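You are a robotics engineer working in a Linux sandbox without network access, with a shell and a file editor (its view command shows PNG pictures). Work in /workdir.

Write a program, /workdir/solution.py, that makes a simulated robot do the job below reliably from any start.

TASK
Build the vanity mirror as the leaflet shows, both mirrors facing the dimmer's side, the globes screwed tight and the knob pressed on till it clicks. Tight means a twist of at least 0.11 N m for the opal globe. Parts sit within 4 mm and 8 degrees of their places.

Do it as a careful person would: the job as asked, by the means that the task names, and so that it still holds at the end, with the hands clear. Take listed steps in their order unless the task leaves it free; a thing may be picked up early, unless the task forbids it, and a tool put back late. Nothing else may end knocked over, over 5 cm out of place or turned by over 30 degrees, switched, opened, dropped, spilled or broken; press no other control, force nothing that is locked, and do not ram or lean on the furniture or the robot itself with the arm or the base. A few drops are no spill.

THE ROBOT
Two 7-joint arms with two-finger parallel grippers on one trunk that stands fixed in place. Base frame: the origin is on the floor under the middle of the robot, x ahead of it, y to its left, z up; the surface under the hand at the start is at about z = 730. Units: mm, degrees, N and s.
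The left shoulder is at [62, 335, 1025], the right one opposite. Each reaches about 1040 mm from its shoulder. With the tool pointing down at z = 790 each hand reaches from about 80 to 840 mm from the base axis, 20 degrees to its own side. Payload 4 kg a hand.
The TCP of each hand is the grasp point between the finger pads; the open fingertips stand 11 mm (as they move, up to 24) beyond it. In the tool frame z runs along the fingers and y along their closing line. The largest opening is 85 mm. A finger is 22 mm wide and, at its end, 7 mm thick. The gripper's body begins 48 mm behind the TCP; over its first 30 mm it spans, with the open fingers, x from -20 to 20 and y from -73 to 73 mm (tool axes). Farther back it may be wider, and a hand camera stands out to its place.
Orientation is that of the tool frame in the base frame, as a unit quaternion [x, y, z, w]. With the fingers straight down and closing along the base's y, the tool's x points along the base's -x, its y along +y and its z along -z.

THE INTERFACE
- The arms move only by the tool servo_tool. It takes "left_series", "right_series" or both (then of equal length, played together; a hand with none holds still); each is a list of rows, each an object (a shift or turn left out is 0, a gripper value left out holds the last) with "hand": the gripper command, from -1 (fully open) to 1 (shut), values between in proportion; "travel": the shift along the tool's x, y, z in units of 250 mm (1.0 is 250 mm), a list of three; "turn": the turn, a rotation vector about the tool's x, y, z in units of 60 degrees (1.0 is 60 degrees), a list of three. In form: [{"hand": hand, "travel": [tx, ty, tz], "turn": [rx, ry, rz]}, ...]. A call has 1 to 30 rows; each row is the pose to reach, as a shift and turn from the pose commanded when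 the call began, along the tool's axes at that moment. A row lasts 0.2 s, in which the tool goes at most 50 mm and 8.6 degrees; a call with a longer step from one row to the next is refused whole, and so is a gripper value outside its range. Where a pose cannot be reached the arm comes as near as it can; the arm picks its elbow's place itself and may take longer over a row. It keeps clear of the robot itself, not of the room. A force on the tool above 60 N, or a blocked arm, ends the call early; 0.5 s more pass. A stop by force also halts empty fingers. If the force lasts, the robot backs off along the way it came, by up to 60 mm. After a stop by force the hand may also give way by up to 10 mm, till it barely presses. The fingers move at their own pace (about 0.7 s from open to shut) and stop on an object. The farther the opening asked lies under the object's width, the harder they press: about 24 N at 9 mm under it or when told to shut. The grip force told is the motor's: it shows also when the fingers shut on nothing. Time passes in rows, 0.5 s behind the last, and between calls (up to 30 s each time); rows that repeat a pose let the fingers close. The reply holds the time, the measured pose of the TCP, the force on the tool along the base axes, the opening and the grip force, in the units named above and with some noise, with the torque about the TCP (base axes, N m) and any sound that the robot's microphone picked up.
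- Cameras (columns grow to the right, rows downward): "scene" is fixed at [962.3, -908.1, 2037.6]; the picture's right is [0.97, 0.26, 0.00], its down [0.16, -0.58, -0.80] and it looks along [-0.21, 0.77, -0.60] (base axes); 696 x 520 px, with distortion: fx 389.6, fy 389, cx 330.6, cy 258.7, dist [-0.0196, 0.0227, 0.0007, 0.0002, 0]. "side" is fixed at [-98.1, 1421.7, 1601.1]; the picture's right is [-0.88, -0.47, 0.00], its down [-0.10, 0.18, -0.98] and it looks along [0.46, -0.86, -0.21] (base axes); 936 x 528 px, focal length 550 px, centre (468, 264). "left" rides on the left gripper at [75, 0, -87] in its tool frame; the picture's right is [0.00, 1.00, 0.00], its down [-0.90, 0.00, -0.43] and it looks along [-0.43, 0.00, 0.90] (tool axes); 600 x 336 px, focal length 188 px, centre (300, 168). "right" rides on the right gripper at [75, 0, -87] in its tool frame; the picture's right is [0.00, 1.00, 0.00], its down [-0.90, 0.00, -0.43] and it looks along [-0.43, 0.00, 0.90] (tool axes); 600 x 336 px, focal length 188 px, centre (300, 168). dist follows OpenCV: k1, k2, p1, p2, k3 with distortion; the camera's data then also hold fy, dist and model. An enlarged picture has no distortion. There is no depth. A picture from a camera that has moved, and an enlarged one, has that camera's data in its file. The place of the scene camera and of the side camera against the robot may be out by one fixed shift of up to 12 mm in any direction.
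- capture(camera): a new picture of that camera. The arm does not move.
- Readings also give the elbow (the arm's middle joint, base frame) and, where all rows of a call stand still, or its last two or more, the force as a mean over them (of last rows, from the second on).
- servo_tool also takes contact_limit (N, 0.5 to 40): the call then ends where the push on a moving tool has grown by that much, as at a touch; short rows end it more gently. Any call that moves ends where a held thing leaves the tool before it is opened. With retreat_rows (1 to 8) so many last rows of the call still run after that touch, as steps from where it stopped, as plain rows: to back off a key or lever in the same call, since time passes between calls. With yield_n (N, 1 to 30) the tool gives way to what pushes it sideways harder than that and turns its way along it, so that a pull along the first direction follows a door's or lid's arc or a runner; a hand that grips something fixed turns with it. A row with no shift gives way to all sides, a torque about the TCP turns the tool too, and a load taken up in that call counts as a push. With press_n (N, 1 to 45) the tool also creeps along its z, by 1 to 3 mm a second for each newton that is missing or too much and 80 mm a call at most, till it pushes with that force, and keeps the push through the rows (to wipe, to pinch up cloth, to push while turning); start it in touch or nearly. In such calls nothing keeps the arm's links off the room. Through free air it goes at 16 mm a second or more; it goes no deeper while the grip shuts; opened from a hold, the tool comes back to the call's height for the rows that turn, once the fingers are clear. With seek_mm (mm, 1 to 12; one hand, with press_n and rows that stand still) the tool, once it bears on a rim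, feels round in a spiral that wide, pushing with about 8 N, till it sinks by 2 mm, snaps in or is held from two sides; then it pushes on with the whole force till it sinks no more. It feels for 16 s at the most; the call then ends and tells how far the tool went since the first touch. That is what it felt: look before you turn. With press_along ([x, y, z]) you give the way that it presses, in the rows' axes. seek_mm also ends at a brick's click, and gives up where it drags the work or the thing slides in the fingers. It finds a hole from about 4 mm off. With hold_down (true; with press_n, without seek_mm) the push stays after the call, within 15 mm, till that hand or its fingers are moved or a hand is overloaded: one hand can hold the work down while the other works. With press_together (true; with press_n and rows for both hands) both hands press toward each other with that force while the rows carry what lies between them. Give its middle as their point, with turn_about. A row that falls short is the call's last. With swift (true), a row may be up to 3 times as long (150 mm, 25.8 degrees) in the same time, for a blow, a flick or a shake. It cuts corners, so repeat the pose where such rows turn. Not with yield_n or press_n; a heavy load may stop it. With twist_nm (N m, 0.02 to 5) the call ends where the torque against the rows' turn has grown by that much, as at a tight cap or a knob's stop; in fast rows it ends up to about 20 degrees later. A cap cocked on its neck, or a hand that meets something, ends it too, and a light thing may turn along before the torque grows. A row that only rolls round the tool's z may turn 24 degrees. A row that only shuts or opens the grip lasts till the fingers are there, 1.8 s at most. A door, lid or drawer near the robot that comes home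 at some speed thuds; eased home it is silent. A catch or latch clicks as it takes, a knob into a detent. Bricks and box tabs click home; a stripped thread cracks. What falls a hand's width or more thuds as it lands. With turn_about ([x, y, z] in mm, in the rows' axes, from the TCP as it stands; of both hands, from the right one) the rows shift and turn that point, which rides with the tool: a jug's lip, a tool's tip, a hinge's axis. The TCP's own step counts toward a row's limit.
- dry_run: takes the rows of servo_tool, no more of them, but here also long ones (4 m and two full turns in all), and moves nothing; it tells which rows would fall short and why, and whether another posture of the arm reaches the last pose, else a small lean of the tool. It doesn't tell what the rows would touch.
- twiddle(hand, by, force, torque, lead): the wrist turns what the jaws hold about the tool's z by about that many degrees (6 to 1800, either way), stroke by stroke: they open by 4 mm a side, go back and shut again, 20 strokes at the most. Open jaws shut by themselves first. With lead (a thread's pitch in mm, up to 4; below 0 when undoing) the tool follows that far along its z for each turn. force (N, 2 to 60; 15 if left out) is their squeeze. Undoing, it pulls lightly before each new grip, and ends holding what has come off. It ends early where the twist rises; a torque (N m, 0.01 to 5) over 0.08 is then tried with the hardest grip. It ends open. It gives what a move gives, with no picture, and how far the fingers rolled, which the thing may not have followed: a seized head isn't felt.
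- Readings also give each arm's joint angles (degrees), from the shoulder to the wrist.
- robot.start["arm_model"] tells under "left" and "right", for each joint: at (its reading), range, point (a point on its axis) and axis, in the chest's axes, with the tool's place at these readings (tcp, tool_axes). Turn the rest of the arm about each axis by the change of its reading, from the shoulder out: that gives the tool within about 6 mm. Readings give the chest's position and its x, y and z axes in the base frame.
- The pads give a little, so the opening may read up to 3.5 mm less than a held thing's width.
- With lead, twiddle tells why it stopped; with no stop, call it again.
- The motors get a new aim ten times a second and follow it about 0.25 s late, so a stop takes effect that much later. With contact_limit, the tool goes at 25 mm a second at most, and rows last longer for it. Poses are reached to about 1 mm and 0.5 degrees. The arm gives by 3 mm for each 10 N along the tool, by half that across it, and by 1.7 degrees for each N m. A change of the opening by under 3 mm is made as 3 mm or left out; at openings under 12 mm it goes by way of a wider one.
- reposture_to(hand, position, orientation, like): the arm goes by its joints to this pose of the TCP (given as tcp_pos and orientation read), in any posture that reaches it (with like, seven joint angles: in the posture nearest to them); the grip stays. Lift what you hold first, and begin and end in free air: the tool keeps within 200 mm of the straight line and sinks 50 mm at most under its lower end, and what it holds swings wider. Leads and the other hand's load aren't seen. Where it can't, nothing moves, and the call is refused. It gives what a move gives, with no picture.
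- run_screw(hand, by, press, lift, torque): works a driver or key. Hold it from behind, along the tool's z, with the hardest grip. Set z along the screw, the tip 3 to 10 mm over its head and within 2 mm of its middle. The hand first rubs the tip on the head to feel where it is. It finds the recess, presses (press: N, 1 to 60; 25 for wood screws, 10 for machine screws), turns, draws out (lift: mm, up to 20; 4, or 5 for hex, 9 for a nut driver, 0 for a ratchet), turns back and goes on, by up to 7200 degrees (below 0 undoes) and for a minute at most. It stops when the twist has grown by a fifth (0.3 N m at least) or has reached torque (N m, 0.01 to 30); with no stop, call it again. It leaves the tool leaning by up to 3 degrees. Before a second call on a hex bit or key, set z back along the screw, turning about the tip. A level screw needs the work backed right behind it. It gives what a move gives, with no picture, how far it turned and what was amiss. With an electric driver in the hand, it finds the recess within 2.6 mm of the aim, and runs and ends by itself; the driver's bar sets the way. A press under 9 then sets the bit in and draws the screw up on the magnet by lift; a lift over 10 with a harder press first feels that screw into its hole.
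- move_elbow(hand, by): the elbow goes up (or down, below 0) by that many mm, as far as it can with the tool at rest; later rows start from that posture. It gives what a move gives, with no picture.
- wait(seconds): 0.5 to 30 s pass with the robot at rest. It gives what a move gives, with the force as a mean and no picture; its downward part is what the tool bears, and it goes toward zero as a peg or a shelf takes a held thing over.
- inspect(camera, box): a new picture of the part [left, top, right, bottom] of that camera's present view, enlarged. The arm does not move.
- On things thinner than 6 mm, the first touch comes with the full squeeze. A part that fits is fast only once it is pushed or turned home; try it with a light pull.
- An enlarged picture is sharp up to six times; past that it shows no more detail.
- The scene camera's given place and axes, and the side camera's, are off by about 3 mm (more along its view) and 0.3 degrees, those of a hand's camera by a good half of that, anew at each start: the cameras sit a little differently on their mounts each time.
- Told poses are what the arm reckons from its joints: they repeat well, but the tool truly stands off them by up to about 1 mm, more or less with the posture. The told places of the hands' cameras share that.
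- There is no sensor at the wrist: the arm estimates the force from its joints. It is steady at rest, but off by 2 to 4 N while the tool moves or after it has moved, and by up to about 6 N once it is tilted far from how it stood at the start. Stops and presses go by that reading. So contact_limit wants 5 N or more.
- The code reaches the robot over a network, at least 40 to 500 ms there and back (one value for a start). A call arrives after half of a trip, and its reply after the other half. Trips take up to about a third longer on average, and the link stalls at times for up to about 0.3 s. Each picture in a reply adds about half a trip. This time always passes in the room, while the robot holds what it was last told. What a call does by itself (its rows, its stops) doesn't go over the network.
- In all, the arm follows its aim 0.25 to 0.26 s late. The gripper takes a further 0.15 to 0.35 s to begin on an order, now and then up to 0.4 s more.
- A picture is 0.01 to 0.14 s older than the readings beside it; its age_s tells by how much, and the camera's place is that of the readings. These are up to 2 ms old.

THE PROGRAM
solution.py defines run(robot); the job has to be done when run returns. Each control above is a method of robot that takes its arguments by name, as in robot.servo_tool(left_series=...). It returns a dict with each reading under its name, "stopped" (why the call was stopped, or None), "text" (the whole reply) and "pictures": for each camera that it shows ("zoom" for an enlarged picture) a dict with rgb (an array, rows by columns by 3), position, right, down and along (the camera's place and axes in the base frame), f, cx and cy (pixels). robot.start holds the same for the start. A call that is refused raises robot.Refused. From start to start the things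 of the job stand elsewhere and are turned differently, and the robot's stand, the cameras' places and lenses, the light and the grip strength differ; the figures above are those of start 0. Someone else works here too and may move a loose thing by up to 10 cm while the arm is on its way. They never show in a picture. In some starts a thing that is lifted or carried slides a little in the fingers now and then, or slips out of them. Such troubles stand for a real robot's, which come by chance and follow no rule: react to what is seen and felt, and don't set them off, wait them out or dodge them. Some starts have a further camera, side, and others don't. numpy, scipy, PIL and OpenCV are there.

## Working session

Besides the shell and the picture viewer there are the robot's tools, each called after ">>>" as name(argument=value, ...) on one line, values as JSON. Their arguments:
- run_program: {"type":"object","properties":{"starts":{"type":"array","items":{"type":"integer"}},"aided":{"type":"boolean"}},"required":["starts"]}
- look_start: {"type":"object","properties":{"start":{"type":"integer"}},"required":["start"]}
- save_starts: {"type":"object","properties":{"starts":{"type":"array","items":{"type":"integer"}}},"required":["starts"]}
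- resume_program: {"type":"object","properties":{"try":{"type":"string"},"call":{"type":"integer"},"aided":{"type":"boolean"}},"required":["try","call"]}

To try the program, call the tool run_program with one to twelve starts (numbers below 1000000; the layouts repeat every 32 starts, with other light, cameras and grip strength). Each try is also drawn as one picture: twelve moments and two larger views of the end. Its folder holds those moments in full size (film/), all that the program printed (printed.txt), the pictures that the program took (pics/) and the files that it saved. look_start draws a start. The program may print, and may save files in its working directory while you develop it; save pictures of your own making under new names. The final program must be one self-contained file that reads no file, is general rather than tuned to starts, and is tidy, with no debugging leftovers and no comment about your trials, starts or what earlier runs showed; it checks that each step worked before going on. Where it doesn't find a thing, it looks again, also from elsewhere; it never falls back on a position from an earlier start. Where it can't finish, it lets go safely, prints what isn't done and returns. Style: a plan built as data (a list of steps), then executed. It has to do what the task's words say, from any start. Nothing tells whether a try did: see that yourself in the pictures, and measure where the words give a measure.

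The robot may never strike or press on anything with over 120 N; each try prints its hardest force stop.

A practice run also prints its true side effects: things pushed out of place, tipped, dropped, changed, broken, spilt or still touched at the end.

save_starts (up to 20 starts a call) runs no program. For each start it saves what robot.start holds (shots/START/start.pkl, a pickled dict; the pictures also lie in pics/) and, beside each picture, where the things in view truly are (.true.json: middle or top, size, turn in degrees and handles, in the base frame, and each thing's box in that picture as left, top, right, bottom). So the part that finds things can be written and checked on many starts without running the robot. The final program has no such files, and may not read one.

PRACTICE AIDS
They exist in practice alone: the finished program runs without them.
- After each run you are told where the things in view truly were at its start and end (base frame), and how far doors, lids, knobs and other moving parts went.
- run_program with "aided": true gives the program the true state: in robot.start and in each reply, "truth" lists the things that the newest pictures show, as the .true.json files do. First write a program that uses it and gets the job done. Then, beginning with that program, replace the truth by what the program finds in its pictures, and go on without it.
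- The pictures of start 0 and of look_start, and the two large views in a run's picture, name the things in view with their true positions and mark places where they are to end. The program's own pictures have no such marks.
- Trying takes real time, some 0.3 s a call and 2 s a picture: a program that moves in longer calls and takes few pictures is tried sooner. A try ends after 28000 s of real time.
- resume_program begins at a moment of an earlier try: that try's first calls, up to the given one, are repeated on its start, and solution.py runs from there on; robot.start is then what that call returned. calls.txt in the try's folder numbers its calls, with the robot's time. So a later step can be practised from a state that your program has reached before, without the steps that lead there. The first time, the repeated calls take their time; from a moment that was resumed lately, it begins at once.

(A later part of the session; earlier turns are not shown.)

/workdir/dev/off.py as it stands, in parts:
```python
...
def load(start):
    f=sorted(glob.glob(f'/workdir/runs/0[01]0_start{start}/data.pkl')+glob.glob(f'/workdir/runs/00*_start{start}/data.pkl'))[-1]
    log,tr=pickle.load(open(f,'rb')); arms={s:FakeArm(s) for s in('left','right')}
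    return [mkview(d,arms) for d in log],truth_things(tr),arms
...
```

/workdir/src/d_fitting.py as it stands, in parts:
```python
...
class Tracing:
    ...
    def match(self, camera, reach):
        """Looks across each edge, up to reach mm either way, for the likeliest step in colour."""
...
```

```bash
cd /workdir; cat src/j_watch.py; cat dev/debug.py
```

```text
# ---------------------------------------------------------------- keeping track of the things

GOOD_FIT, FAIR_FIT, POOR_FIT = 0.55, 0.4, 0.3


def outline(*things):
    return np.vstack([carried(thing.pose, thing.shape.corners) for thing in things])


def offset_from(part, pose):
    """How far the farthest corner of the part is from where it would be at the pose."""
    return norm(outline(part) - carried(pose, part.shape.corners), axis=1).max()


def turned(thing, turns):
    """The thing's pose turned about the middle of its main piece by each of the rotation vectors."""
    pivot = carried(thing.pose, thing.shape.solids[0].centre)
    return [motion(np.array([0, 0, 0, *turn]), np.eye(3), pivot) @ thing.pose for turn in turns]


def settled(thing, world):
    """The poses near the present one in which the thing rests squarely, in its rest or on the floor."""
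    poses, lies = [], ALL_LIES[thing.shape]
    for lie in [lie for lie in lies if world.has_under(lie.rest, thing.centre)] or [lie for lie in lies if not lie.rest]:
        turns = [pose[:3, :3] @ rotation(lie.turn).T for pose in lookalikes(thing.shape, levelled(thing))]
        turn = max(turns, key=lambda matrix: round(matrix[2, 2], 3))
        if angle(turn[:, 2], Z) < 25:
            pose = lie.pose(0, 0, world.floor(thing.centre), heading(turn[:, 0]))
            poses.append(shifted(pose, (thing.centre - carried(pose, thing.shape.centre)) * (1, 1, 0)))
    return poses


def rolled(globe):
    """The globe's pose, and the ways that it could lie or stand with its ball at the same place."""
    turns = [np.eye(3)] + [rotation(Z * yaw) @ rotation(Y * 70) for yaw in range(0, 360, 30)]
    return [globe.pose] + [frame(globe.pose[:3, 3], turn) for turn in turns]


def propped(thing, world):
    """The poses in which a thing that rests squarely would lie if something held one of its sides up."""
    along = max(thing.pose[:3, :3].T * np.ptp(thing.shape.box, axis=0)[:, None] * (1, 1, 0), key=norm)
    poses = turned(thing, [tilt * unit(axis) for axis in (along, np.cross(Z, along)) for tilt in (7, -7, 16, -16, 28, -28)])
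    return [shifted(pose, Z * (world.floor(thing.centre) - 3 - carried(pose, thing.shape.skin)[:, 2].min())) for pose in poses]


def sunk(shape, pose):
    return carried(pose, shape.skin)[:, 2].min() < TABLE_Z - 4 - 0.15 * shape.radius


def measure(views, thing, world):
    """Fits a thing as resting squarely, unless it fits clearly better askew or at another height."""
    shape, squarely = thing.shape, settled(thing, world)

    def freely(poses):
        return best_fit(views, thing, poses, lambda: standing([thing], 8, 5, 6, 12), world.things, 8)

    if shape is GLOBE:
        freely([thing.pose])
        freely([pose for pose in rolled(thing) if not sunk(shape, pose)] or [thing.pose])
    turns = [0 * Z, 15 * Z, -15 * Z]
    turns += [tilt * levelled(thing)[:3, 1] for tilt in (-20, 20, 40) if shape in (GLOBE, KNOB)]
    freely(turned(thing, turns))
    askew = freely(lookalikes(shape, thing.pose))
    askew_pose = thing.pose
    squarely += settled(thing, world)
    if squarely:
        square = best_fit(views, thing, lookalikes(shape, *squarely), lambda: standing([thing], 6, 0.4, 0.1, 8), world.things, 6)
        square_pose = thing.pose
        if shape not in (BASE, GLOBE) and POOR_FIT < max(square.quality, askew.quality) < 0.7:
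            freely([askew_pose] + propped(thing, world))
            askew, askew_pose = freely(lookalikes(shape, thing.pose)), thing.pose
        if square.merit > askew.merit - 0.06 or shape is BASE:
            thing.pose = square_pose
            return square
    thing.pose = askew_pose
    return Fit() if sunk(shape, askew_pose) else askew


def measure_held(views, arm, world):
    """Fits the part in the fingers, where it may have slid along the pads or turned between them."""
    part, play = arm.load, np.array(HANDLING[arm.load.shape].play)
    gripped = arm.pose @ arm.as_gripped
    point = min(HANDLING[part.shape].points, key=lambda point: norm(carried(arm.as_gripped, point)))
    axes, pivot = arm.pose[:3, :3], carried(gripped, point)
    moved = arm.pose @ arm.in_hand @ inv(gripped)
    change = np.concatenate([(carried(moved, pivot) - pivot) @ axes, rotation_vector(moved[:3, :3]) @ axes]) * (play > 1)

    def freedom():
        return Freedom([part], play, axes, carried(part.pose, point))

    def slid(slides, turns):
        return [motion(change + (-slide * axes[2, 0], 0, -slide * axes[2, 2], 0, turn, 0), axes, pivot) @ gripped
                for slide in slides for turn in turns]

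    starts = slid((0, 6, -6), (0,)) + slid((0,), (5, -5))
    result = best_fit(views, part, starts, freedom, world.things, 3.5, 0.08)
    if result.quality < GOOD_FIT or offset_from(part, starts[0]) > 4:
        starts = [part.pose] + slid((-8, 0, 8, 16), (0, 9, -9, 20, -20, 35, -35))
        result = best_fit(views, part, starts, freedom, world.things, 5, 0.08)
    return result, freedom()


class Watch(Crew):
    """Finds the things, and finds them again when they are no longer where they were."""

    def __init__(self, robot):
        super().__init__(robot)
        self.surveys, self.survey_views = 0, []

    def survey(self):
        """Pictures of the mat and the table round it; each survey takes them from other places than the last."""
        world = self.world
        elevations = ((83, 70, 60), (65, 75, 55))[self.surveys % 2]
        azimuths = ((0,), (30, 330, 150, 210), (60, 300, 120, 240))[self.surveys % 3]
        self.surveys, self.survey_views = self.surveys + 1, []
        world.mat = world.mat or Chart([self.look(rectangle(300, 300, MAT_Z, 490, y), 430, elevations, azimuths)
                                        for y in (360, 30, -300)]).mat()
        spots = world.mat.centre + block((0,), (-420, -210, 0, 210, 420), (0,))[:, None] + block((-140, 10, 160), (0,), (18,))
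        self.survey_views = [self.look(spot + rectangle(155, 250, 0), 430, elevations, azimuths) for spot in np.vstack(spots)]
        return Chart(self.survey_views)

    def take_stock(self):
        world, chart = self.world, self.survey()
        world.mat = chart.mat()
        on_mat = carried(world.mat.pose, rectangle(140, 420, 0))[:, :2]
        for thing in chart.find(world, (BASE, LEAFLET, BAR, PANEL), USUAL_LIES):
            if thing.shape is PANEL:
                world.things.append(Thing(PANEL_REST, level(*thing.pose[:2, 3], MAT_Z, heading(thing.pose[:3, 1]))))
        chart.find(world, (POST_REST, GLOBE_REST, MAGNIFIER_REST), USUAL_LIES, (on_mat.min(axis=0), on_mat.max(axis=0)))
        chart.find(world, (POST, GLOBE, MAGNIFIER, KNOB), USUAL_LIES)
        absent = [shape.name for shape in STOCK if world.missing(shape)]
        if absent and self.surveys < 2 or world.missing(BASE) or world.missing(LEAFLET):
            raise Trouble("not found: " + ", ".join(absent))
        world.base = world.all(BASE)[0]

    def calibrate(self):
        """Finds how the cameras sit on the hands, from views of the base from all sides."""
        world, base, views = self.world, self.world.base, []
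        for arm, (azimuth, elevation) in itertools.product(self.arms, ((0, 80), (90, 55), (180, 80), (270, 55))):
            for _, pose in itertools.islice(viewpoints(world, [arm], outline(base), 280, (elevation, 68, 45),
                                                       (azimuth, azimuth - 30, azimuth + 30), base), 1):
                self.go(arm, pose)
                views.append(self.picture(arm, outline(base)))
        world.set_base(base.pose)
        if best_fit(views, base, lookalikes(BASE, base.pose), lambda: standing([base], 8, 2, LEVEL), world.things, 7).quality < FAIR_FIT:
            self.search(base)
            raise Trouble("the base was not where it had been")
        world.set_base(base.pose)
        rests = world.all(GLOBE_REST) + world.all(MAGNIFIER_REST) + world.all(POST_REST)
        fit(views + self.survey_views, [standing([base], 8, 0.5, LEVEL)] + [standing([rest], 8, 4, LEVEL) for rest in rests],
            world.things, 5, calibrate=True)
        for thing in [world.mat] + [thing for thing in world.things if thing not in (base, *rests)]:
            result = fit(self.survey_views, [standing([thing], 4, 3, 3 if thing.shape in HANDLING else LEVEL, 5)], world.things, 4)[0]
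            if thing.shape in HANDLING and result.quality < 0.5:
                self.locate(thing)
        self.survey_views = []

    def close_views(self, thing):
        """Pictures of a thing from above and from its broad side."""
        distance = 170 + 0.7 * thing.shape.radius
        views = [self.look(outline(thing), distance, (80, 65, 55), subject=thing)]
        if thing.shape is GLOBE and thing.seat is None:
            best_fit(views, thing, rolled(thing), lambda: standing([thing], 8, 3, 2, 12), self.world.things, 8)
        azimuths = [heading(levelled(thing)[:3, 1]) + turn for turn in (0, 30, 150, 180, 210, 330)]
        return views + [self.look(outline(thing), distance, (50, 60, 40), azimuths, subject=thing)]

    def examine(self, thing):
        """Measures a thing from close by; tells whether it is there."""
        return measure(self.close_views(thing), thing, self.world).quality > GOOD_FIT

    def search(self, thing):
        """Looks for a thing that has left its place: close by from two sides, then all over the table."""
        world, shape, spot = self.world, thing.shape, thing.centre
        members = world.assembly() if thing is world.base else [thing]
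        world.things = [other for other in world.things if other not in members]
        try:
            for attempt in range(4):
                if attempt < 2:
                    near = rectangle(150, 150, MAT_Z + 15, *spot[:2])
                    chart = Chart([self.look(near, 430, (83, 70, 60), range(azimuth, azimuth + 360, 180))
                                   for azimuth in (45 * attempt, 45 * attempt + 90)])
                else:
                    chart = self.survey()
                for floor in (MAT_Z, world.base.pose[2, 3]):
                    for found in chart.find(world, [shape], ALL_LIES, floor=floor):
                        there = self.examine(found)
                        world.things.remove(found)
                        if there:
                            thing.pose = found.pose
                            return
        finally:
            world.things += members
            world.set_base(world.base.pose)
        raise Fatal(f"the {shape.name} was not found")

    def locate(self, thing, *elsewhere):
        """Finds a thing where it is thought to be, at one of the other poses or by a search."""
        for pose in (before := thing.pose, *elsewhere):
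            thing.pose = pose
            if self.examine(thing):
                return
        thing.pose = before
        self.search(thing)

    def sees_base(self, views):
        """Measures the base with all that is built in; tells whether it is about where it was."""
        world = self.world
        world.set_base(world.base.pose)
        before = world.base.pose
        if fit(views, [standing(world.assembly(), 3, 0.5, 0.1, 2)], world.things, 5)[0].quality > GOOD_FIT:
            return True
        world.set_base(before)
        return False

    def locate_base(self):
        points = outline(*self.world.assembly())
        if not (self.sees_base(self.both_pictures(points))
                or self.sees_base([self.look(points, 330, (65, 55, 75), subject=self.world.base)])):
            self.search(self.world.base)

    def front_view(self, part, turns=(0, 25, -25, 50, -50, 180, 205, 155)):
        """A picture of a part and the base from the dimmer's side or, failing that, from behind."""
        base = self.world.base
        return self.look(outline(part, base), 320, (50, 40, 60), [heading(base.pose[:3, 1]) + turn for turn in turns], part)


# ================= DEV ONLY =================
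import pickle as _pk, time as _tm, traceback as _tb, os as _os
_LOG=open('debug.txt','w'); _JL=open('joints.txt','w'); _VIEWS=[]; _FITS=[]; _J=[None]; _TRUTH=[None]
def _p(*a):
    t=_J[0].link.readings.get('time_s',0) if _J[0] else 0
    print(f'{t:.0f}',*a,file=_LOG,flush=True)
def _v(v,n=1): return ','.join(f'{x:.{n}f}' for x in v)
def _ps(T): return f'{_v(T[:3,3])} y{heading(T[:3,0]):.1f} t{angle(T[:3,2],Z):.1f}'
def _fs(f): return f's{f.seen:.0f} e{f.edges:.2f} m{f.marks:.2f} q{f.quality:.2f}'
_NAMES={'vanity mirror base':BASE,'grooved post':POST,'mirror panel':PANEL,'light bar':BAR,'round magnifier':MAGNIFIER,'opal globe':GLOBE,'dimmer knob':KNOB,
 'oak magnifier rest':MAGNIFIER_REST,'oak globe rest':GLOBE_REST,'oak post rest':POST_REST,'oak mirror rest':PANEL_REST,'vanity mirror leaflet':LEAFLET,'purple work mat':MAT}
def _terr(th):
    if not _TRUTH[0]: return ''
    c=[t for t in _TRUTH[0] if _NAMES.get(t['name']) is th.shape]
    if not c: return ''
    t=min(c,key=lambda t:norm(th.centre-t['centre']))
    return f"T {_v(th.centre-t['centre'])} y{t['yaw']:.0f} t{t['tilt']}"
_call0=Link.call
def _call(self,control,**a):
    r0=self.readings; r=_call0(self,control,**a); self.n=getattr(self,'n',0)+1
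    if 'left_tcp_pos' in r and _J[0]:
        for arm in _J[0].arms:
            k=arm.side+'_joint angles'; e=arm.side+'_elbow'; m=arm.posture(arm.pose)
            if r[k]!=r0[k] and max(abs(np.array(r[k])-r0[k]))>.5: _JL.write(f"{self.n} {control} {arm.side} {r[k]} model {m[0]:.0f} {m[1]:.0f} {m[2]:.0f} eoff {norm(r[e]-m[3]):.0f} {_ps(arm.pose)}\n"); _JL.flush()
            if r[k][5]*r0[k][5]<0: _p('  FLIP',self.n,control,arm.side,r0[k],r[k])
    if r.get('truth'): _TRUTH[0]=r['truth'] if isinstance(r['truth'],list) else r['truth']['things']
    o={k:v for k,v in a.items() if not k.endswith(('series','along'))}
    if control!='inspect' and (r.get('stopped') or r.get('heard') or control in('twiddle','reposture_to') or 'press_n' in a):
        side='left' if 'left_series' in a or a.get('hand')=='left' else 'right'
        _p(f'  call {self.n}',control,o,'stop:',str(r.get('stopped'))[:75],'heard:',r.get('heard'),'pos',r.get(side+'_tcp_pos'),'F',r.get(side+'_contact_force'),'w',r.get(side+'_gripper_width'),
           {k:v for k,v in r.items() if not k.startswith(('left','right','chest','stopped')) and k not in('text','pictures','truth','stopped','heard','time_s')})
    return r
Link.call=_call
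_view0=View.__init__
def _view(self,picture,source,robot):
    _view0(self,picture,source,robot); self.k=len(_VIEWS)
    _VIEWS.append(dict(side=source.name,told=self.told,robot=robot,rgb=self.rgb,f=self.f,middle=self.middle,truth=_TRUTH[0],n=source.link.n))
View.__init__=_view
_fit0=fit; _DEPTH=[0]
def _state(things): return [(t.shape.name,t.pose.copy(),id(t)) for t in things]
def fit(views,freedoms,others=(),reach=6.0,calibrate=False):
    before=[_state(f.things) for f in freedoms]
    r=_fit0(views,freedoms,others,reach,calibrate)
    _FITS.append(dict(views=[v.k for v in views],before=before,after=[_state(f.things) for f in freedoms],others=_state(others),reach=reach,
        free=[(f.spreads,f.axes,f.pivot) for f in freedoms],mounts={c.name:c.error for c in [a.camera for a in _J[0].arms]}))
    if not _DEPTH[0]:
        for f,x,b in zip(freedoms,r,before):
            t=f.things[0]; d=apart(b[0][1],t.pose)
            _p(f'    fit#{len(_FITS)-1} v{views[0].k if views else 0}+{len(views)}',t.shape.name,_fs(x),_ps(t.pose),f'mv {d[0]:.1f}/{d[1]:.1f}',_terr(t))
    return r
_best0=best_fit
def best_fit(views,thing,poses,freedom,others,reach,doubt=0.0):
    _DEPTH[0]+=1; p0=poses[0]
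    try: r=_best0(views,thing,poses,freedom,others,reach,doubt)
    finally: _DEPTH[0]-=1
    d=apart(p0,thing.pose)
    _p(f'    best#{len(_FITS)-len(poses)}+{len(poses)} v{views[0].k if views else 0}+{len(views)}',thing.shape.name,_fs(r),_ps(thing.pose),f'mv {d[0]:.1f}/{d[1]:.1f}',_terr(thing))
    return r
_find0=Chart.find
def _find(self,world,shapes,*a,**k):
    _DEPTH[0]+=1
    try: r=_find0(self,world,shapes,*a,**k)
    finally: _DEPTH[0]-=1
    _p('    find',[s.name for s in shapes],[(t.shape.name,_ps(t.pose),round(t.rating,2),_terr(t)) for t in r]); return r
Chart.find=_find
_plan0=Planner.plan
def _plan(self,place):
    t0=_tm.process_time(); r=_plan0(self,place)
    _p('  plan',self.part.shape.name,np.round(self.part.centre),f'cost {r.cost:.1f} cpu {_tm.process_time()-t0:.1f}',*([r.arm.side,'direct' if r.place is place else 'STOP '+_ps(r.place.pose),
       'lean',round(angle(r.tool[:3,2],-Z)),'tilt',round(angle(r.grasp[:3,2],-Z))] if r.arm else []))
    return r
Planner.plan=_plan
def _wrap(cls,name):
    f0=getattr(cls,name)
    def f(self,*a,**k):
        _J[0]=self
        _p(f'{name} (call {getattr(self.link,"n",0)})',*[x.shape.name if isinstance(x,Thing) else x.name if isinstance(x,Shape) else x.side if isinstance(x,Arm) else '' for x in a])
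        try: return f0(self,*a,**k)
        except (Trouble,Fatal) as e: _p(f'!! {name}:',type(e).__name__,e); raise
    setattr(cls,name,f)
for _n in ('take_stock','calibrate','examine','search','locate_base','pick_up','sight','lower','let_go','put_down','check_seat','build_in','screw_tight','press_home','recover','set_aside','look_over','front_view','close_views'):
    if hasattr(Job,_n): _wrap(Job,_n)
_run0=run
def run(robot):
    import builtins
    t0=_tm.time(); tr=robot.start.get('truth'); _TRUTH[0]=tr if isinstance(tr,list) or tr is None else tr['things']
    if 'left' not in robot.start.get('pictures',{}): robot.start['pictures']={k:robot.capture(camera=k)['pictures'][k] for k in('left','right')}
    try: _run0(robot)
    except Exception: _tb.print_exc(file=_LOG); print(_tb.format_exc()[-600:])
    _LOG.flush()
    for v in _VIEWS: v['rgb']=cv2.imencode('.png',v['rgb'])[1]
    _pk.dump((_VIEWS,_FITS),open('data.pkl','wb'))
    print(f'real {_tm.time()-t0:.0f} cpu {_tm.process_time():.0f} views {len(_VIEWS)} rss {__import__("resource").getrusage(0).ru_maxrss//1024}')
_send0=Arm.send
def _send(self,poses,**o):
    j0=self.reading('joint angles'); r=_send0(self,poses,**o); d=apart(poses[-1],self.pose)
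    if not r['stopped'] and 'press_n' not in o and (d[0]>5 or d[1]>3):
        _p(f'  SHORT {self.side} call {self.link.n} {d[0]:.0f}/{d[1]:.0f} goal {_ps(poses[-1])} j0 {j0} j {self.reading("joint angles")} model',[np.round(x,0) for x in self.posture(poses[-1])[:4]],'elbow',self.reading('elbow'),r['text'][:300].replace('\n',' '))
    return r
Arm.send=_send
```

```bash
cd /workdir; grep -n " right " runs/026_start13/joints.txt | head -50 | cut -c1-190; cat runs/026_start13/printed.txt | head -20; python - <<'E'
import pickle,glob
s=pickle.load(open(sorted(glob.glob('shots/*/start.pkl'))[0],'rb'))
for side in ('left','right'):
    print(side, {k:v for k,v in s['arm_model'][side].items()})
E
```

```text
1:1 servo_tool right [-23.4, 2.1, -7.8, 96.1, -9.8, 82.3, 91.5] model 497 82 -92 eoff 8 385.8,-365.0,1096.1 y74.6 t170.0
2:2 servo_tool right [-44.9, 18.3, 17.9, 78.6, -19.3, 98.7, 36.7] model 575 97 -32 eoff 23 329.9,-599.9,1099.3 y-24.9 t159.8
12:17 servo_tool right [-25.7, 0.1, -5.6, 102.2, -13.0, 68.2, 105.1] model 469 68 -105 eoff 5 420.2,-391.4,1081.1 y82.2 t164.4
13:18 servo_tool right [-5.4, 5.7, -23.7, 100.6, 10.0, 55.5, 158.0] model 474 55 -161 eoff 21 488.4,-235.7,1067.1 y-179.8 t160.1
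14:20 servo_tool right [21.7, 17.2, -36.0, 82.2, 7.5, 85.7, 122.8] model 555 85 -132 eoff 60 320.2,-25.8,1086.6 y180.0 t176.9
15:21 move_elbow right [36.9, 14.5, -14.1, 82.8, 1.2, 85.2, 129.2] model 554 85 -133 eoff 25 320.5,-26.3,1086.7 y180.0 t176.9
16:23 servo_tool right [29.2, 30.9, -11.9, 58.1, 3.9, 94.2, 140.7] model 644 94 -145 eoff 28 470.7,-26.2,1086.8 y-179.9 t176.6
17:25 servo_tool right [30.0, 31.1, -10.0, 59.1, 11.4, 82.6, 140.9] model 641 82 -144 eoff 25 544.6,-26.1,1082.9 y179.8 t170.1
18:27 servo_tool right [57.3, 41.3, -13.0, 39.5, 6.0, 101.0, 113.7] model 692 101 -118 eoff 28 319.8,184.5,1086.8 y179.9 t177.1
19:29 servo_tool right [57.9, 41.2, -9.3, 40.9, 15.0, 93.8, 116.7] model 689 93 -119 eoff 22 394.3,184.5,1082.9 y179.9 t170.1
20:31 servo_tool right [55.8, 44.6, -6.1, 39.5, 21.6, 85.9, 120.4] model 692 85 -122 eoff 16 487.7,183.9,1067.4 y179.9 t160.0
21:33 servo_tool right [61.2, 38.1, 6.7, 43.0, 3.1, 86.1, 33.3] model 685 86 -31 eoff 5 426.2,194.4,1105.0 y90.4 t165.2
22:34 servo_tool right [68.4, 33.1, 20.8, 46.2, -14.2, 87.6, -53.7] model 679 87 60 eoff 28 364.5,204.6,1141.8 y-1.1 t165.2
23:35 servo_tool right [76.1, 28.8, 32.4, 50.0, -27.9, 88.8, -142.5] model 670 85 152 eoff 47 301.8,215.3,1178.2 y-90.0 t160.0
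24:37 servo_tool right [69.0, -17.3, 43.5, 102.5, -4.8, 78.8, -159.2] model 473 83 140 eoff 112 316.0,-192.8,1139.6 y-135.7 t159.9
25:38 move_elbow right [59.4, -14.6, 38.0, 102.2, -8.3, 79.6, -154.6] model 474 83 141 eoff 86 316.2,-192.0,1139.8 y-135.5 t160.3
26:39 servo_tool right [80.2, -29.8, 111.8, 79.2, 8.3, 95.5, -152.2] model 576 97 129 eoff 135 330.6,-600.3,1099.6 y174.0 t159.9
27:40 move_elbow right [94.2, -20.8, 141.5, 79.2, -3.9, 95.3, -137.5] model 575 97 129 eoff 57 330.4,-599.8,1099.7 y174.0 t160.1
47:69 servo_tool right [97.4, -3.0, 113.7, 106.7, -10.8, 72.5, -50.8] model 455 73 50 eoff 9 386.2,-350.0,1047.7 y-69.7 t166.9
48:70 servo_tool right [151.1, -30.9, 103.9, 99.5, 28.3, 67.9, -14.1] model 489 63 -18 eoff 167 434.9,-132.7,1002.2 y38.6 t172.7
49:71 move_elbow right [168.2, -17.9, 137.9, 99.2, 7.4, 62.3, 7.2] model 488 62 -18 eoff 60 435.0,-133.1,1002.0 y38.5 t172.6
50:72 servo_tool right [175.3, -54.1, 93.6, 84.0, 54.1, 86.2, 13.1] model 558 66 -56 eoff 252 462.3,-14.3,976.3 y91.4 t175.7
51:73 move_elbow right [175.3, -53.4, 94.8, 83.9, 53.2, 85.5, 13.7] model 558 66 -56 eoff 247 462.3,-14.5,976.6 y91.3 t175.7
52:74 servo_tool right [109.8, -43.6, 70.4, 106.7, 34.1, 80.7, -10.7] model 454 70 -45 eoff 296 396.6,-306.4,1039.0 y33.5 t168.0
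53:75 move_elbow right [99.9, -12.0, 97.6, 106.9, 0.3, 68.6, 32.1] model 454 70 -45 eoff 75 396.9,-307.1,1038.8 y33.4 t168.0
54:76 servo_tool right [84.6, -27.6, 120.1, 78.0, 5.4, 96.8, 15.9] model 581 99 -35 eoff 111 329.6,-600.8,1099.3 y-20.3 t159.5
55:77 move_elbow right [96.6, -21.8, 143.3, 77.6, -3.2, 96.9, 26.4] model 580 99 -35 eoff 55 330.0,-600.8,1099.3 y-20.1 t159.9
67:93 servo_tool right [128.4, -12.8, 113.0, 106.1, 3.1, 64.3, 56.7] model 457 65 -69 eoff 69 412.3,-233.0,1021.5 y72.3 t170.0
68:94 move_elbow right [144.9, -8.4, 135.8, 105.8, -3.9, 64.7, 65.2] model 457 65 -69 eoff 27 412.5,-233.3,1021.1 y72.3 t169.9
69:95 servo_tool right [175.2, -54.7, 93.0, 83.8, 54.6, 86.9, 45.9] model 559 66 -89 eoff 255 462.8,-15.3,975.9 y124.5 t175.8
70:96 move_elbow right [175.3, -54.0, 94.0, 83.8, 53.7, 86.2, 46.5] model 558 66 -89 eoff 251 462.7,-15.3,976.2 y124.5 t175.8
71:97 servo_tool right [107.9, -39.7, 73.7, 106.6, 30.5, 78.0, 11.0] model 455 70 -62 eoff 269 397.1,-306.4,1038.4 y50.4 t168.2
72:98 move_elbow right [100.8, -13.1, 97.3, 106.8, 1.4, 68.7, 47.3] model 455 70 -62 eoff 82 396.7,-306.5,1037.9 y50.1 t168.1
73:99 servo_tool right [85.9, -26.4, 123.3, 78.2, 4.1, 96.6, 17.5] model 580 99 -35 eoff 102 328.8,-600.3,1098.4 y-20.4 t159.7
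74:100 move_elbow right [100.8, -20.7, 150.2, 77.7, -5.4, 97.2, 28.7] model 580 99 -35 eoff 41 329.8,-599.8,1098.7 y-20.4 t159.7
86:116 servo_tool right [131.2, -12.2, 116.8, 105.8, 1.7, 64.5, 58.2] model 459 66 -69 eoff 61 413.4,-231.3,1021.5 y72.2 t169.7
87:117 move_elbow right [160.9, -7.4, 154.6, 105.0, -7.4, 65.5, 69.1] model 459 66 -69 eoff 7 413.6,-231.3,1022.1 y72.1 t169.8
88:118 servo_tool right [175.2, -51.9, 97.1, 83.6, 51.1, 83.8, 48.1] model 559 66 -89 eoff 237 464.4,-14.5,977.3 y124.1 t175.5
89:120 servo_tool right [106.2, -36.6, 76.2, 106.3, 27.0, 76.0, 15.0] model 456 71 -62 eoff 246 397.9,-307.0,1039.2 y49.8 t167.8
90:121 move_elbow right [102.3, -11.0, 101.5, 106.4, -1.1, 69.1, 50.4] model 457 71 -62 eoff 66 397.9,-307.4,1038.8 y49.9 t168.0
91:122 servo_tool right [87.3, -25.4, 126.4, 78.0, 2.6, 96.4, 19.3] model 581 99 -35 eoff 94 330.3,-601.1,1099.6 y-20.3 t159.8
92:123 move_elbow right [92.0, -23.1, 135.1, 78.0, -0.6, 96.5, 23.4] model 580 98 -35 eoff 72 330.8,-600.2,1099.5 y-20.0 t160.1
105:140 move_elbow right [98.7, -21.0, 146.7, 77.8, -4.4, 96.9, 27.9] model 580 98 -35 eoff 48 330.8,-600.1,1099.4 y-20.0 t160.1
106:141 servo_tool right [130.9, -12.1, 116.7, 105.8, 1.7, 64.6, 58.8] model 459 66 -69 eoff 61 412.9,-232.8,1021.8 y72.6 t169.9
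107:143 servo_tool right [175.2, -53.2, 95.0, 83.8, 52.8, 85.4, 47.2] model 558 66 -89 eoff 246 463.1,-15.4,976.8 y124.5 t175.7
108:145 servo_tool right [107.7, -39.4, 74.1, 106.4, 29.9, 77.8, 11.6] model 456 71 -62 eoff 266 397.0,-306.3,1038.9 y50.2 t168.0
109:146 move_elbow right [102.0, -10.7, 101.1, 106.6, -1.4, 69.0, 50.8] model 456 71 -62 eoff 65 396.8,-306.0,1038.7 y50.2 t168.0
110:147 servo_tool right [87.3, -25.2, 126.8, 78.3, 2.4, 96.4, 19.5] model 579 98 -35 eoff 93 329.4,-599.8,1098.6 y-20.3 t159.7
111:148 move_elbow right [91.3, -23.1, 134.4, 78.2, -0.4, 96.4, 23.1] model 579 98 -35 eoff 74 329.8,-599.4,1099.0 y-20.1 t160.0
123:164 move_elbow right [98.7, -20.9, 147.0, 78.0, -4.5, 96.9, 28.1] model 579 98 -35 eoff 47 329.4,-599.7,1098.8 y-20.1 t160.0
measure the base: the right hand did not get through: it fell short
measure the base: the right hand did not get through: it fell short
measure the base: the right hand did not get through: it fell short
measure the base: the right hand did not get through: it fell short
measure the base: the right hand did not get through: it fell short
Stopped: could not measure the base. Not done: measure the base; stand the first post in the base; stand the second post in the base; slide the mirror panel between the posts; lay the light bar on the posts; set globe 1 in its socket; screw globe 1 tight; set globe 2 in its socket; screw globe 2 tight; set globe 3 in its socket; screw globe 3 tight; set globe 4 in its socket; screw globe 4 tight; stand the magnifier in the base; set the knob on its shaft; press the knob on till it clicks; look the work over; take the hands away
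real 166 cpu 20 views 38 rss 398
left {'at': [16.86, 22.18, -21.97, 77.88, 8.18, 81.46, 141.4], 'range': [[-175.0, 175.0], [-126.0, 126.0], [-175.0, 175.0], [2.0, 145.0], [-175.0, 175.0], [-117.0, 117.0], [-175.0, 175.0]], 'point': [[60.0, 330.0, -128.4], [61.6, 335.1, 0.0], [139.4, 318.2, 194.8], [211.6, 290.1, 390.5], [369.0, 156.6, 360.6], [450.8, 91.2, 344.9], [450.7, 90.9, 177.4]], 'axis': [[0.0, 0.0, -1.0], [0.29, 0.957, 0.0], [0.3614, -0.1095, 0.926], [0.6005, 0.787, -0.1413], [0.7732, -0.6166, -0.148], [0.6234, 0.7819, -0.0006], [0.0, -0.0008, -1.0]], 'slides': [False, False, False, False, False, False, False], 'tcp': [450.7, 90.8, 35.4], 'tool_axes': [[-1.0, -0.0006, 0.0], [-0.0006, 1.0, -0.0008], [0.0, -0.0008, -1.0]]}
right {'at': [-41.02, 33.17, -80.95, 85.51, 32.69, 88.74, 141.03], 'range': [[-175.0, 175.0], [-126.0, 126.0], [-175.0, 175.0], [2.0, 145.0], [-175.0, 175.0], [-117.0, 117.0], [-175.0, 175.0]], 'point': [[60.0, -330.0, -128.4], [56.5, -334.1, 0.0], [139.1, -414.4, 176.1], [222.6, -485.7, 355.7], [381.4, -350.5, 354.9], [463.7, -283.8, 352.7], [463.7, -283.5, 185.2]], 'axis': [[0.0, 0.0, 1.0], [0.6564, 0.7545, 0.0], [-0.4128, 0.3591, -0.8371], [-0.5204, 0.6613, 0.5403], [-0.7776, -0.6285, 0.0203], [-0.6286, 0.7777, 0.0004], [-0.001, -0.0013, 1.0]], 'slides': [False, False, False, False, False, False, False], 'tcp': [463.8, -283.3, 43.2], 'tool_axes': [[-1.0, 0.0004, -0.001], [0.0004, 1.0, 0.0013], [0.001, 0.0013, -1.0]]}
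```

```bash
cd /workdir; python - <<'E'
import glob,re,numpy as np,ast
for f in sorted(glob.glob('runs/02[1-6]*/joints.txt')):
    rows=[]
    for l in open(f):
        m=re.match(r'(\d+) (\S+) (\S+) (\[.*?\])',l)
        rows.append((int(m[1]),m[3],ast.literal_eval(m[4])))
    if not rows: continue
    J=np.array([r[2] for r in rows]); 
    big=[(r[0],r[1][0],r[2][0],r[2][1],r[2][2]) for r in rows if abs(r[2][2])>80]
    print(f.split('/')[1],len(rows),'J1',J[:,0].min(),J[:,0].max(),'J2',J[:,1].min(),'J3',np.abs(J[:,2]).max(),len(big),big[:3])
E
grep -h " left .* 3[23][0-9]\.[0-9],59[0-9]\|left .* 3[23][0-9]\.[0-9],60[0-9]" runs/026_start40/joints.txt | head -5 | cut -c1-150
```

```text
021_start0 298 J1 -54.7 86.7 J2 -15.1 J3 80.5 1 [(21, 'r', -21.6, 26.8, -80.5)]
021_start1 285 J1 -50.4 75.1 J2 -13.2 J3 60.2 0 []
021_start11 250 J1 -44.4 80.9 J2 -12.9 J3 62.2 0 []
021_start2 290 J1 -46.7 74.2 J2 -12.3 J3 88.5 2 [(291, 'l', -20.6, 39.5, -88.5), (294, 'l', -24.2, 26.7, -81.8)]
021_start3 359 J1 -57.7 79.2 J2 -7.9 J3 69.3 0 []
021_start6 314 J1 -52.4 81.8 J2 -15.2 J3 71.7 0 []
021_start7 297 J1 -42.5 91.9 J2 -15.1 J3 65.4 0 []
021_start8 284 J1 -51.3 80.7 J2 -9.5 J3 56.6 0 []
022_start11 86 J1 -43.6 80.8 J2 -12.5 J3 70.1 0 []
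022_start12 111 J1 -43.2 76.4 J2 -10.2 J3 68.0 0 []
022_start13 233 J1 -63.7 83.1 J2 -14.8 J3 68.0 0 []
022_start14 320 J1 -53.2 97.2 J2 -15.4 J3 78.4 0 []
022_start15 288 J1 -50.3 83.9 J2 -12.0 J3 62.4 0 []
022_start32 295 J1 -50.3 87.4 J2 -15.4 J3 73.9 0 []
022_start37 304 J1 -48.1 76.4 J2 -15.9 J3 63.0 0 []
022_start8 602 J1 -53.0 80.9 J2 -9.9 J3 56.7 0 []
024_start11 440 J1 -44.2 80.5 J2 -10.2 J3 69.9 0 []
025_start11 138 J1 -49.5 78.5 J2 -10.8 J3 67.0 0 []
026_start12 303 J1 -63.3 77.3 J2 -10.9 J3 80.0 0 []
026_start13 129 J1 -53.5 175.3 J2 -54.7 J3 164.9 35 [(39, 'r', 80.2, -29.8, 111.8), (40, 'r', 94.2, -20.8, 141.5), (69, 'r', 97.4, -3.0, 113.7)]
026_start36 309 J1 -62.5 79.7 J2 -12.9 J3 68.7 0 []
026_start40 298 J1 -73.3 81.1 J2 -14.0 J3 56.7 0 []
026_start41 299 J1 -56.7 77.2 J2 -18.1 J3 65.0 0 []
026_start42 323 J1 -58.9 79.7 J2 -10.7 J3 62.8 0 []
026_start43 329 J1 -46.2 83.9 J2 -11.9 J3 71.6 0 []
026_start46 304 J1 -52.4 82.8 J2 -12.3 J3 68.0 0 []
34 servo_tool left [-35.2, 18.9, 32.6, 79.4, -23.3, 99.9, 38.7] model 573 97 29 eoff 47 330.0,600.6,1100.4 y27.5 t159.8
66 servo_tool left [-20.8, 25.0, 56.7, 77.7, -29.2, 106.4, -106.4] model 582 99 -125 eoff 101 330.6,600.3,1100.9 y-178.6 t159.8
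67 move_elbow left [-35.6, 20.3, 30.8, 77.3, -21.7, 101.8, -115.9] model 581 99 -125 eoff 46 330.5,599.8,1100.6 y-178.5 t159.9
206 servo_tool left [-33.2, 20.7, 35.0, 77.5, -22.9, 102.3, -114.6] model 581 99 -125 eoff 54 329.5,600.7,1100.0 y-178.3 t159.8
354 servo_tool left [-23.4, 23.5, 51.7, 78.0, -27.8, 104.9, 51.5] model 580 99 35 eoff 89 330.4,600.2,1100.6 y20.6 t159.8
```

```bash
cd /workdir; cat dev/wof.py; cat dev/sim.py; cat dev/ed.py; grep -n "plan knob\|plan dimmer\|press_home" runs/026_start12/debug.txt | head; grep -n "def hand_boxes" -A16 src/*.py; grep -n "^KNOB\|^BASE\|^BAR\|^PANEL\|^MAGNIFIER =" -A5 src/b_shapes.py | head -70
```

```text
from sim import *
def world_of(pat,i=-1):
    R=Run(pat); F=R.fits[i]; w=World()
    w.things=[Thing(SH[e[0]],e[1].copy()) for e in F['others']]
    mats=[g[0] for f in R.fits for g in f['after'] if g[0][0]==MAT.name]; w.mat=Thing(MAT,mats[-1][1]); w.base=w.all(BASE)[0]
    for t in w.things:
        if t.shape in HANDLING and w.base.is_under(t.centre) and t.centre[2]>770 or t.centre[2]>900: t.seat=inv(w.base.pose)@t.pose
    return R,w
if __name__=='__main__':
    ims=[]
    for pat in('021_start8','021_start11'):
        R,w=world_of(pat); plot(w); ims.append(np.array(Image.open('/workdir/pics/m1.png'))[100:750])
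        pickle.dump(([(t.shape.name,t.pose,t.seat) for t in w.things],w.mat.pose),open(f'/tmp/w_{pat}.pkl','wb'))
    mont(ims,1,sc=.8)
"""planning harness: python sim.py first last [mode]"""
from off import *
import copy,traceback
START=pickle.load(open('/workdir/shots/3/start.pkl','rb'))
def layout(seed,mode='usual'):
    r=np.random.default_rng(seed); w=World(); U=r.uniform
    M=level(U(385,605),U(-40,185),MAT_Z,U(-2,2)); w.mat=Thing(MAT,M)
    def add(sh,x,y,z,yaw): t=Thing(sh,M@level(x,y,z,yaw)); w.things.append(t); return t
    add(LEAFLET,U(285,315)-96.5,U(-25,25),-6,U(-2,2))
    add(POST_REST,-85,230,0,0); add(PANEL_REST,70,280,0,0); add(GLOBE_REST,25,-290,0,0); add(MAGNIFIER_REST,-85,-320,0,0)
    add(POST,-85,265,5,-90); add(POST,-85,195,5,180); add(PANEL,70,280,5,-90)
    def free(t,gap):
        R=Room(w); 
        if t.shape is GLOBE: return min(norm(np.vstack(R.clouds)-p,axis=1).min()-q for p,q in((t.pose[:3,3],18),(carried(t.pose,(0,0,-24)),10)))>gap
        return R.round_part(t.pose,t.shape)>gap and not w.takes_up(t)
    while 1:
        b=Thing(BASE,M@level(U(-75,40) if U()<.9 else U(-140,-75),U(-55,55),30,U(-180,180)))
        if free(b,15): break
    w.things.append(b); w.base=b
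    for sh in (BAR,MAGNIFIER,GLOBE,GLOBE,GLOBE,GLOBE,KNOB):
        lie=USUAL_LIES[sh][0]
        if sh is MAGNIFIER and U()<.2: lie=USUAL_LIES[sh][1]
        if mode=='fallen' and sh is KNOB: lie=OTHER_LIES[KNOB][0]
        if mode=='fallen' and sh is MAGNIFIER: lie=USUAL_LIES[sh][1]
        for k in range(3000):
            p=carried(M,(U(-210,235),U(-500,-90),0)); t=Thing(sh,lie.pose(*p[:2],w.floor(p),U(-180,180)))
            if sh is MAGNIFIER and U()<.5: t.pose=t.pose@level(0,0,0,180)
            if sh is KNOB and mode=='fallen' and U()<.5: t.pose=lookalikes(KNOB,level(*p[:2],w.floor(p),0))[1]
            under=w.floor(carried(t.pose,sh.corners*(.6,.6,1)))
            if under.max()>w.floor(p): t.pose=shifted(t.pose,Z*(6 if sh is BAR else 0))
            if local(M,carried(t.pose,sh.corners))[:,0].min()<-225 or norm(p[:2])>795: continue
            if sh is not BAR and under.min()!=under.max(): continue
            if free(t,U(1,20) if sh is GLOBE else 15) and box_distance(local(b.pose,carried(t.pose,sh.skin)),BASE.box[None])>18: break
        else: raise RuntimeError('crowded')
        w.things.append(t)
    if mode=='fallen':
        t=w.all(POST)[0]; w.things.remove(t)
        while 1:
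            p=carried(M,(U(-130,130),U(-100,380),0)); t.pose=OTHER_LIES[POST][1].pose(*p[:2],MAT_Z,U(-180,180))@level(0,0,0,90*r.integers(4))
            if w.floor(outline(t)).min()==MAT_Z and free(t,5): break
        w.things.append(t)
    return w
class Fake:
    class Refused(Exception): pass
    def __init__(s):
        s.start=dict(START); s.r={k:v for k,v in START.items() if k.startswith(('left','right','chest'))}; s.job=None; s.rows=0; s.low=99
    def reply(s): return dict(s.r,stopped=None,text='torque asked for',heard='snap')
    def move_elbow(s,**k): return s.reply()
    def twiddle(s,**k): return s.reply()
    def servo_tool(s,left_series=None,right_series=None,**o):
        side='left' if left_series else 'right'; rows=left_series or right_series; arm=s.job.arms[side=='right']; P=arm.pose; roll=arm.roll
        for row in rows:
            Q=P@frame(np.array(row['travel'])*250,rotation(np.array(row['turn'])*60)); roll+=wrap(arm.posture(Q)[2]-roll); s.rows+=1
            sp,bend=arm.posture(Q)[:2]
            if abs(roll)>172 or sp>arm.upper+arm.fore-3 or bend>115: s.job.notes.append(f'LIMIT roll {roll:.0f} span {sp:.0f} bend {bend:.0f}')
        s.r=dict(s.r); s.r[side+'_tcp_pos']=Q[:3,3].tolist(); s.r[side+'_orientation']=Rotation.from_matrix(Q[:3,:3]).as_quat().tolist()
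        w=(1-rows[-1]['hand'])/2*85.2
        s.r[side+'_gripper_width']=max(w,s.job.width) if w<s.job.width else w
        s.r[side+'_joint angles']=[0,0,0,90,0,60,roll*arm.roll_sign]; s.r[side+'_elbow']=arm.posture(Q)[3].tolist()
        return s.reply()
class SimJob(Job):
    width=0
    def picture(s,arm,points): return None
    def close_views(s,thing):
        d=170+0.7*thing.shape.radius; s.look(outline(thing),d,(80,65,55),subject=thing)
        az=[heading(levelled(thing)[:3,1])+t for t in (0,30,150,180,210,330)]; s.look(outline(thing),d,(50,60,40),az,subject=thing); return []
    def examine(s,thing):
        if not s.quick: s.close_views(thing)
        return True
    def confirm(s,arm,part): s.width=HANDLING[part.shape].width; return np.eye(4)
    def sight(s,arm,place): arm.load.pose=arm.pose@arm.in_hand
    def sees_base(s,views): return True
    def sits_at(s,*a): return True
    def let_go(s,arm):
        part=arm.load; Job.let_go(s,arm); part.pose=shifted(part.pose,Z*(1 if s.place.depth else 3)); s.width=0
    def put_down(s,arm,place):
        s.place=place; s.moves.append(arm.load.shape.name[:4]+('' if place.host is s.world.base else '>rest' if place.host else '>mat')+f'{angle(arm.in_hand[2,:3],-Z):.0f}'); Job.put_down(s,arm,place)
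    def twist_leaning(s,*a): s.moves.append('LEAN'); return True
    def go(s,arm,pose):
        if s.quick: s.link.robot.servo_tool(**arm.rows([pose])); s.link.readings=s.link.robot.reply(); arm.aim=pose; s.notes.clear(); s.link.readings[arm.side+'_joint angles'][6]=arm.posture(pose)[2]*arm.roll_sign
        else: Job.go(s,arm,pose)
    def park(s,arm):
        if not s.quick: Job.park(s,arm)
def setup(seed,mode='usual',quick=True):
    rb=Fake(); j=SimJob(rb); rb.job=j; j.world=layout(seed,mode) if isinstance(seed,int) else seed; j.notes=[]; j.moves=[]; j.quick=quick
    for a in j.arms: rb.r[a.side+'_joint angles']=[0,0,0,90,0,60,a.posture(a.pose)[2]*a.roll_sign]
    j.link.readings=rb.reply(); return j
def play(j,stop_at=None):
    for st in make_plan()[2:]:
        if stop_at and stop_at in st.title: return st
        try: perform(j,st)
        except (Trouble,Fatal) as e:
            lo=[np.round(t.centre) for t in j.world.things if st.arguments and t.shape is st.arguments[0] and t.seat is None]
            return f'FAIL {st.title}: {e} {lo} base {ps(j.world.base.pose)}'
    return 'ok'
def plot(w,out='/workdir/pics/m1.png',extra=()):
    im=np.full((900,1300,3),255,'u1')
    def px(p): return np.round(np.stack([700-p[:,1],950-p[:,0]],1)).astype(np.int32)
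    for t in [w.mat]+sorted(w.things,key=lambda t:t.centre[2]):
        for so in t.shape.solids:
            h=cv2.convexHull(px(carried(t.pose,so.corners))); cv2.fillConvexPoly(im,h,dict(white=(230,230,230),brass=(220,180,0),oak=(160,110,60),pink=(255,150,180),purple=(170,150,210)).get(so.tone,(90,90,90))); cv2.polylines(im,[h],True,(0,0,0))
    Image.fromarray(im[::1,150:1250]).save(out)
if __name__=='__main__':
    mode=sys.argv[3] if len(sys.argv)>3 else 'usual'
    for seed in range(int(sys.argv[1]),int(sys.argv[2])):
        t0=time.process_time()
        try: j=setup(seed,mode,'full' not in sys.argv); r=play(j)
        except Exception: r=traceback.format_exc()[-500:]
        print(seed,r,'|',' '.join(j.moves),'|',j.notes[:2],f'{time.process_time()-t0:.0f}s',j.link.robot.rows,flush=True)
def sub(f,a,b,n=1):
    f='/workdir/src/'+f
    s=open(f).read(); assert s.count(a)>=1,(f,a); assert n!=1 or s.count(a)==1,(f,a,s.count(a)); open(f,'w').write(s.replace(a,b))
def cut(f,a,b,new):
    f='/workdir/src/'+f
    s=open(f).read(); i=s.index(a); j=s.index(b,i) if b else len(s); open(f,'w').write(s[:i]+new+s[j:])
549:1149   plan knob [ 302. -319.  745.] cost 26.2 cpu 17.1 left direct lean 10 tilt 10
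572:1210 press_home (call 610) 
573:1210 !! press_home: Trouble no hand gets at the knob
575:1217 press_home (call 611) 
576:1217 !! press_home: Trouble no hand gets at the knob
578:1217 press_home (call 611) 
579:1217 !! press_home: Trouble no hand gets at the knob
581:1217 press_home (call 611) 
582:1217 !! press_home: Trouble no hand gets at the knob
584:1217 press_home (call 611) 
src/b_shapes.py:136:def hand_boxes(opening):
src/b_shapes.py-137-    """The +y half of the hand and wrist as boxes in the tool frame; the first two are the finger."""
src/b_shapes.py-138-    tip, pad = fingertip(opening), opening / 2
src/b_shapes.py-139-    return np.array([[(-11, pad, tip - 38), (11, pad + 7, tip)],
src/b_shapes.py-140-                     [(-11, pad + 7, tip - 45), (11, pad + 13, tip - 6)],
src/b_shapes.py-141-                     [(-20, pad, tip - 55), (20, pad + 33, tip - 37)],
src/b_shapes.py-142-                     [(-20, pad / 2, -50), (20, pad / 2 + 53, tip - 55)],
src/b_shapes.py-143-                     [(-20, 0, -100), (20, 73, -45)],
src/b_shapes.py-144-                     [(-38, 0, -150), (38, 44, -100)],
src/b_shapes.py-145-                     [(-57, 0, -126), (-30, 25, -84)],
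src/b_shapes.py-146-                     [(38, 0, -128), (101, 16, -83)],
src/b_shapes.py-147-                     [(30, 0, -175), (83, 49, -146)],
src/b_shapes.py-148-                     [(-46, 0, -360), (46, 46, -150)]], float)
src/b_shapes.py-149-
94:BASE = Shape("base", [Solid(block((-130, 130), (-55, 55), (-30, 0)), "white"),
95-                      Solid(lathe([(3, 0), (3, 11)], 55, -30, 16))],
96-             [(closed(rectangle(half, half, 0, x, y)), Z)
97-              for half, x, y in ((10.5, -100, 22), (10.5, 100, 22), (4.3, -55, -30))], 7)
98-# The post's groove faces +x.
99-POST = Shape("post", [Solid(block((-10, 10), (-10, 10), (0, 150)), "brass"),
--
103:PANEL = Shape("mirror panel", [Solid(block((-95, 95), (-3, 3), (0, 127)), "pink")],
104-              [(closed(upright(rectangle(81, 53.5, 0, 0, 63.5), -3)), -Y)], 7)
105:BAR = Shape("light bar", [Solid(block((-130, 130), (-17, 17), (0, 20)), "white")]
106-            + [Solid(lathe([(11, 20), (11, 32)], x, 0, 24), "brass") for x in LAMP_PLACES],
107-            [(closed(ring(7.7, 32, x, 0, 16)), Z) for x in LAMP_PLACES], 6)
108-GLOBE = Shape("globe", [Solid(lathe([(18 * np.sin(t), 18 * np.cos(t)) for t in np.radians(np.arange(5, 170, 10))]), "white"),
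109-                        Solid(lathe([(12.1, -10), (9.6, -23)]), "white", telling=True),
110-                        Solid(lathe([(6.7, -23), (6.7, -31.5), (4.5, -34)], count=16), telling=True)])
111:MAGNIFIER = Shape("magnifier", [Solid(np.vstack([upright(ring(26, 0, count=40), y) for y in (-6, 6)]), "brass"),
112-                                Solid(lathe([(3, -25.5), (3, -34)], count=12), "brass"),
113-                                Solid(lathe([(3, -33.5), (8, -36.5), (8, -40)], count=20), "brass"),
114-                                Solid(block((-4, 4), (-4, 4), (-56, -40)))],
115-                  [(closed(upright(ring(23, 0), -6)), -Y)])
116:KNOB = Shape("knob", [Solid(lathe([(12, 0), (13, 1), (13, 17), (12, 18)]), "brass")], [(closed(ring(3.4, 0, count=12)), -Z)])
117-
118-MAT = Shape("mat", [Solid(block((-170, 170), (-450, 450), (-6, 0)), "purple")], spacing=100)
119-LEAFLET = Shape("leaflet", [Solid(np.array([(x, y, z) for x, z in ((0, 0), (151, 265), (155, 262), (193, 0))
120-                                            for y in (-210, 210)], float), "white")], spacing=12)
121-LEAFLET_FOOT = Shape("leaflet's foot", [Solid(np.array([(x, y, z) for x, z in ((0, 0), (30, 0), (51, 89), (66, 89))
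--
124:PANEL_REST = Shape("panel rest", [Solid(block((-20, 20), (-60, 60), (0, 22)), "oak")], spacing=7)
125-GLOBE_REST = Shape("globe rest", [Solid(block((-20, 20), (-130, 130), (0, 18)), "oak")],
126-                   [(closed(ring(7.3, 18, 0, y, 16)), Z) for y in LAMP_PLACES])
127-MAGNIFIER_REST = Shape("magnifier rest", [Solid(block((-25, 25), (-30, 30), (0, 22)), "oak")],
128-                       [(closed(rectangle(4.8, 4.8, 22)), Z)])
129-
```

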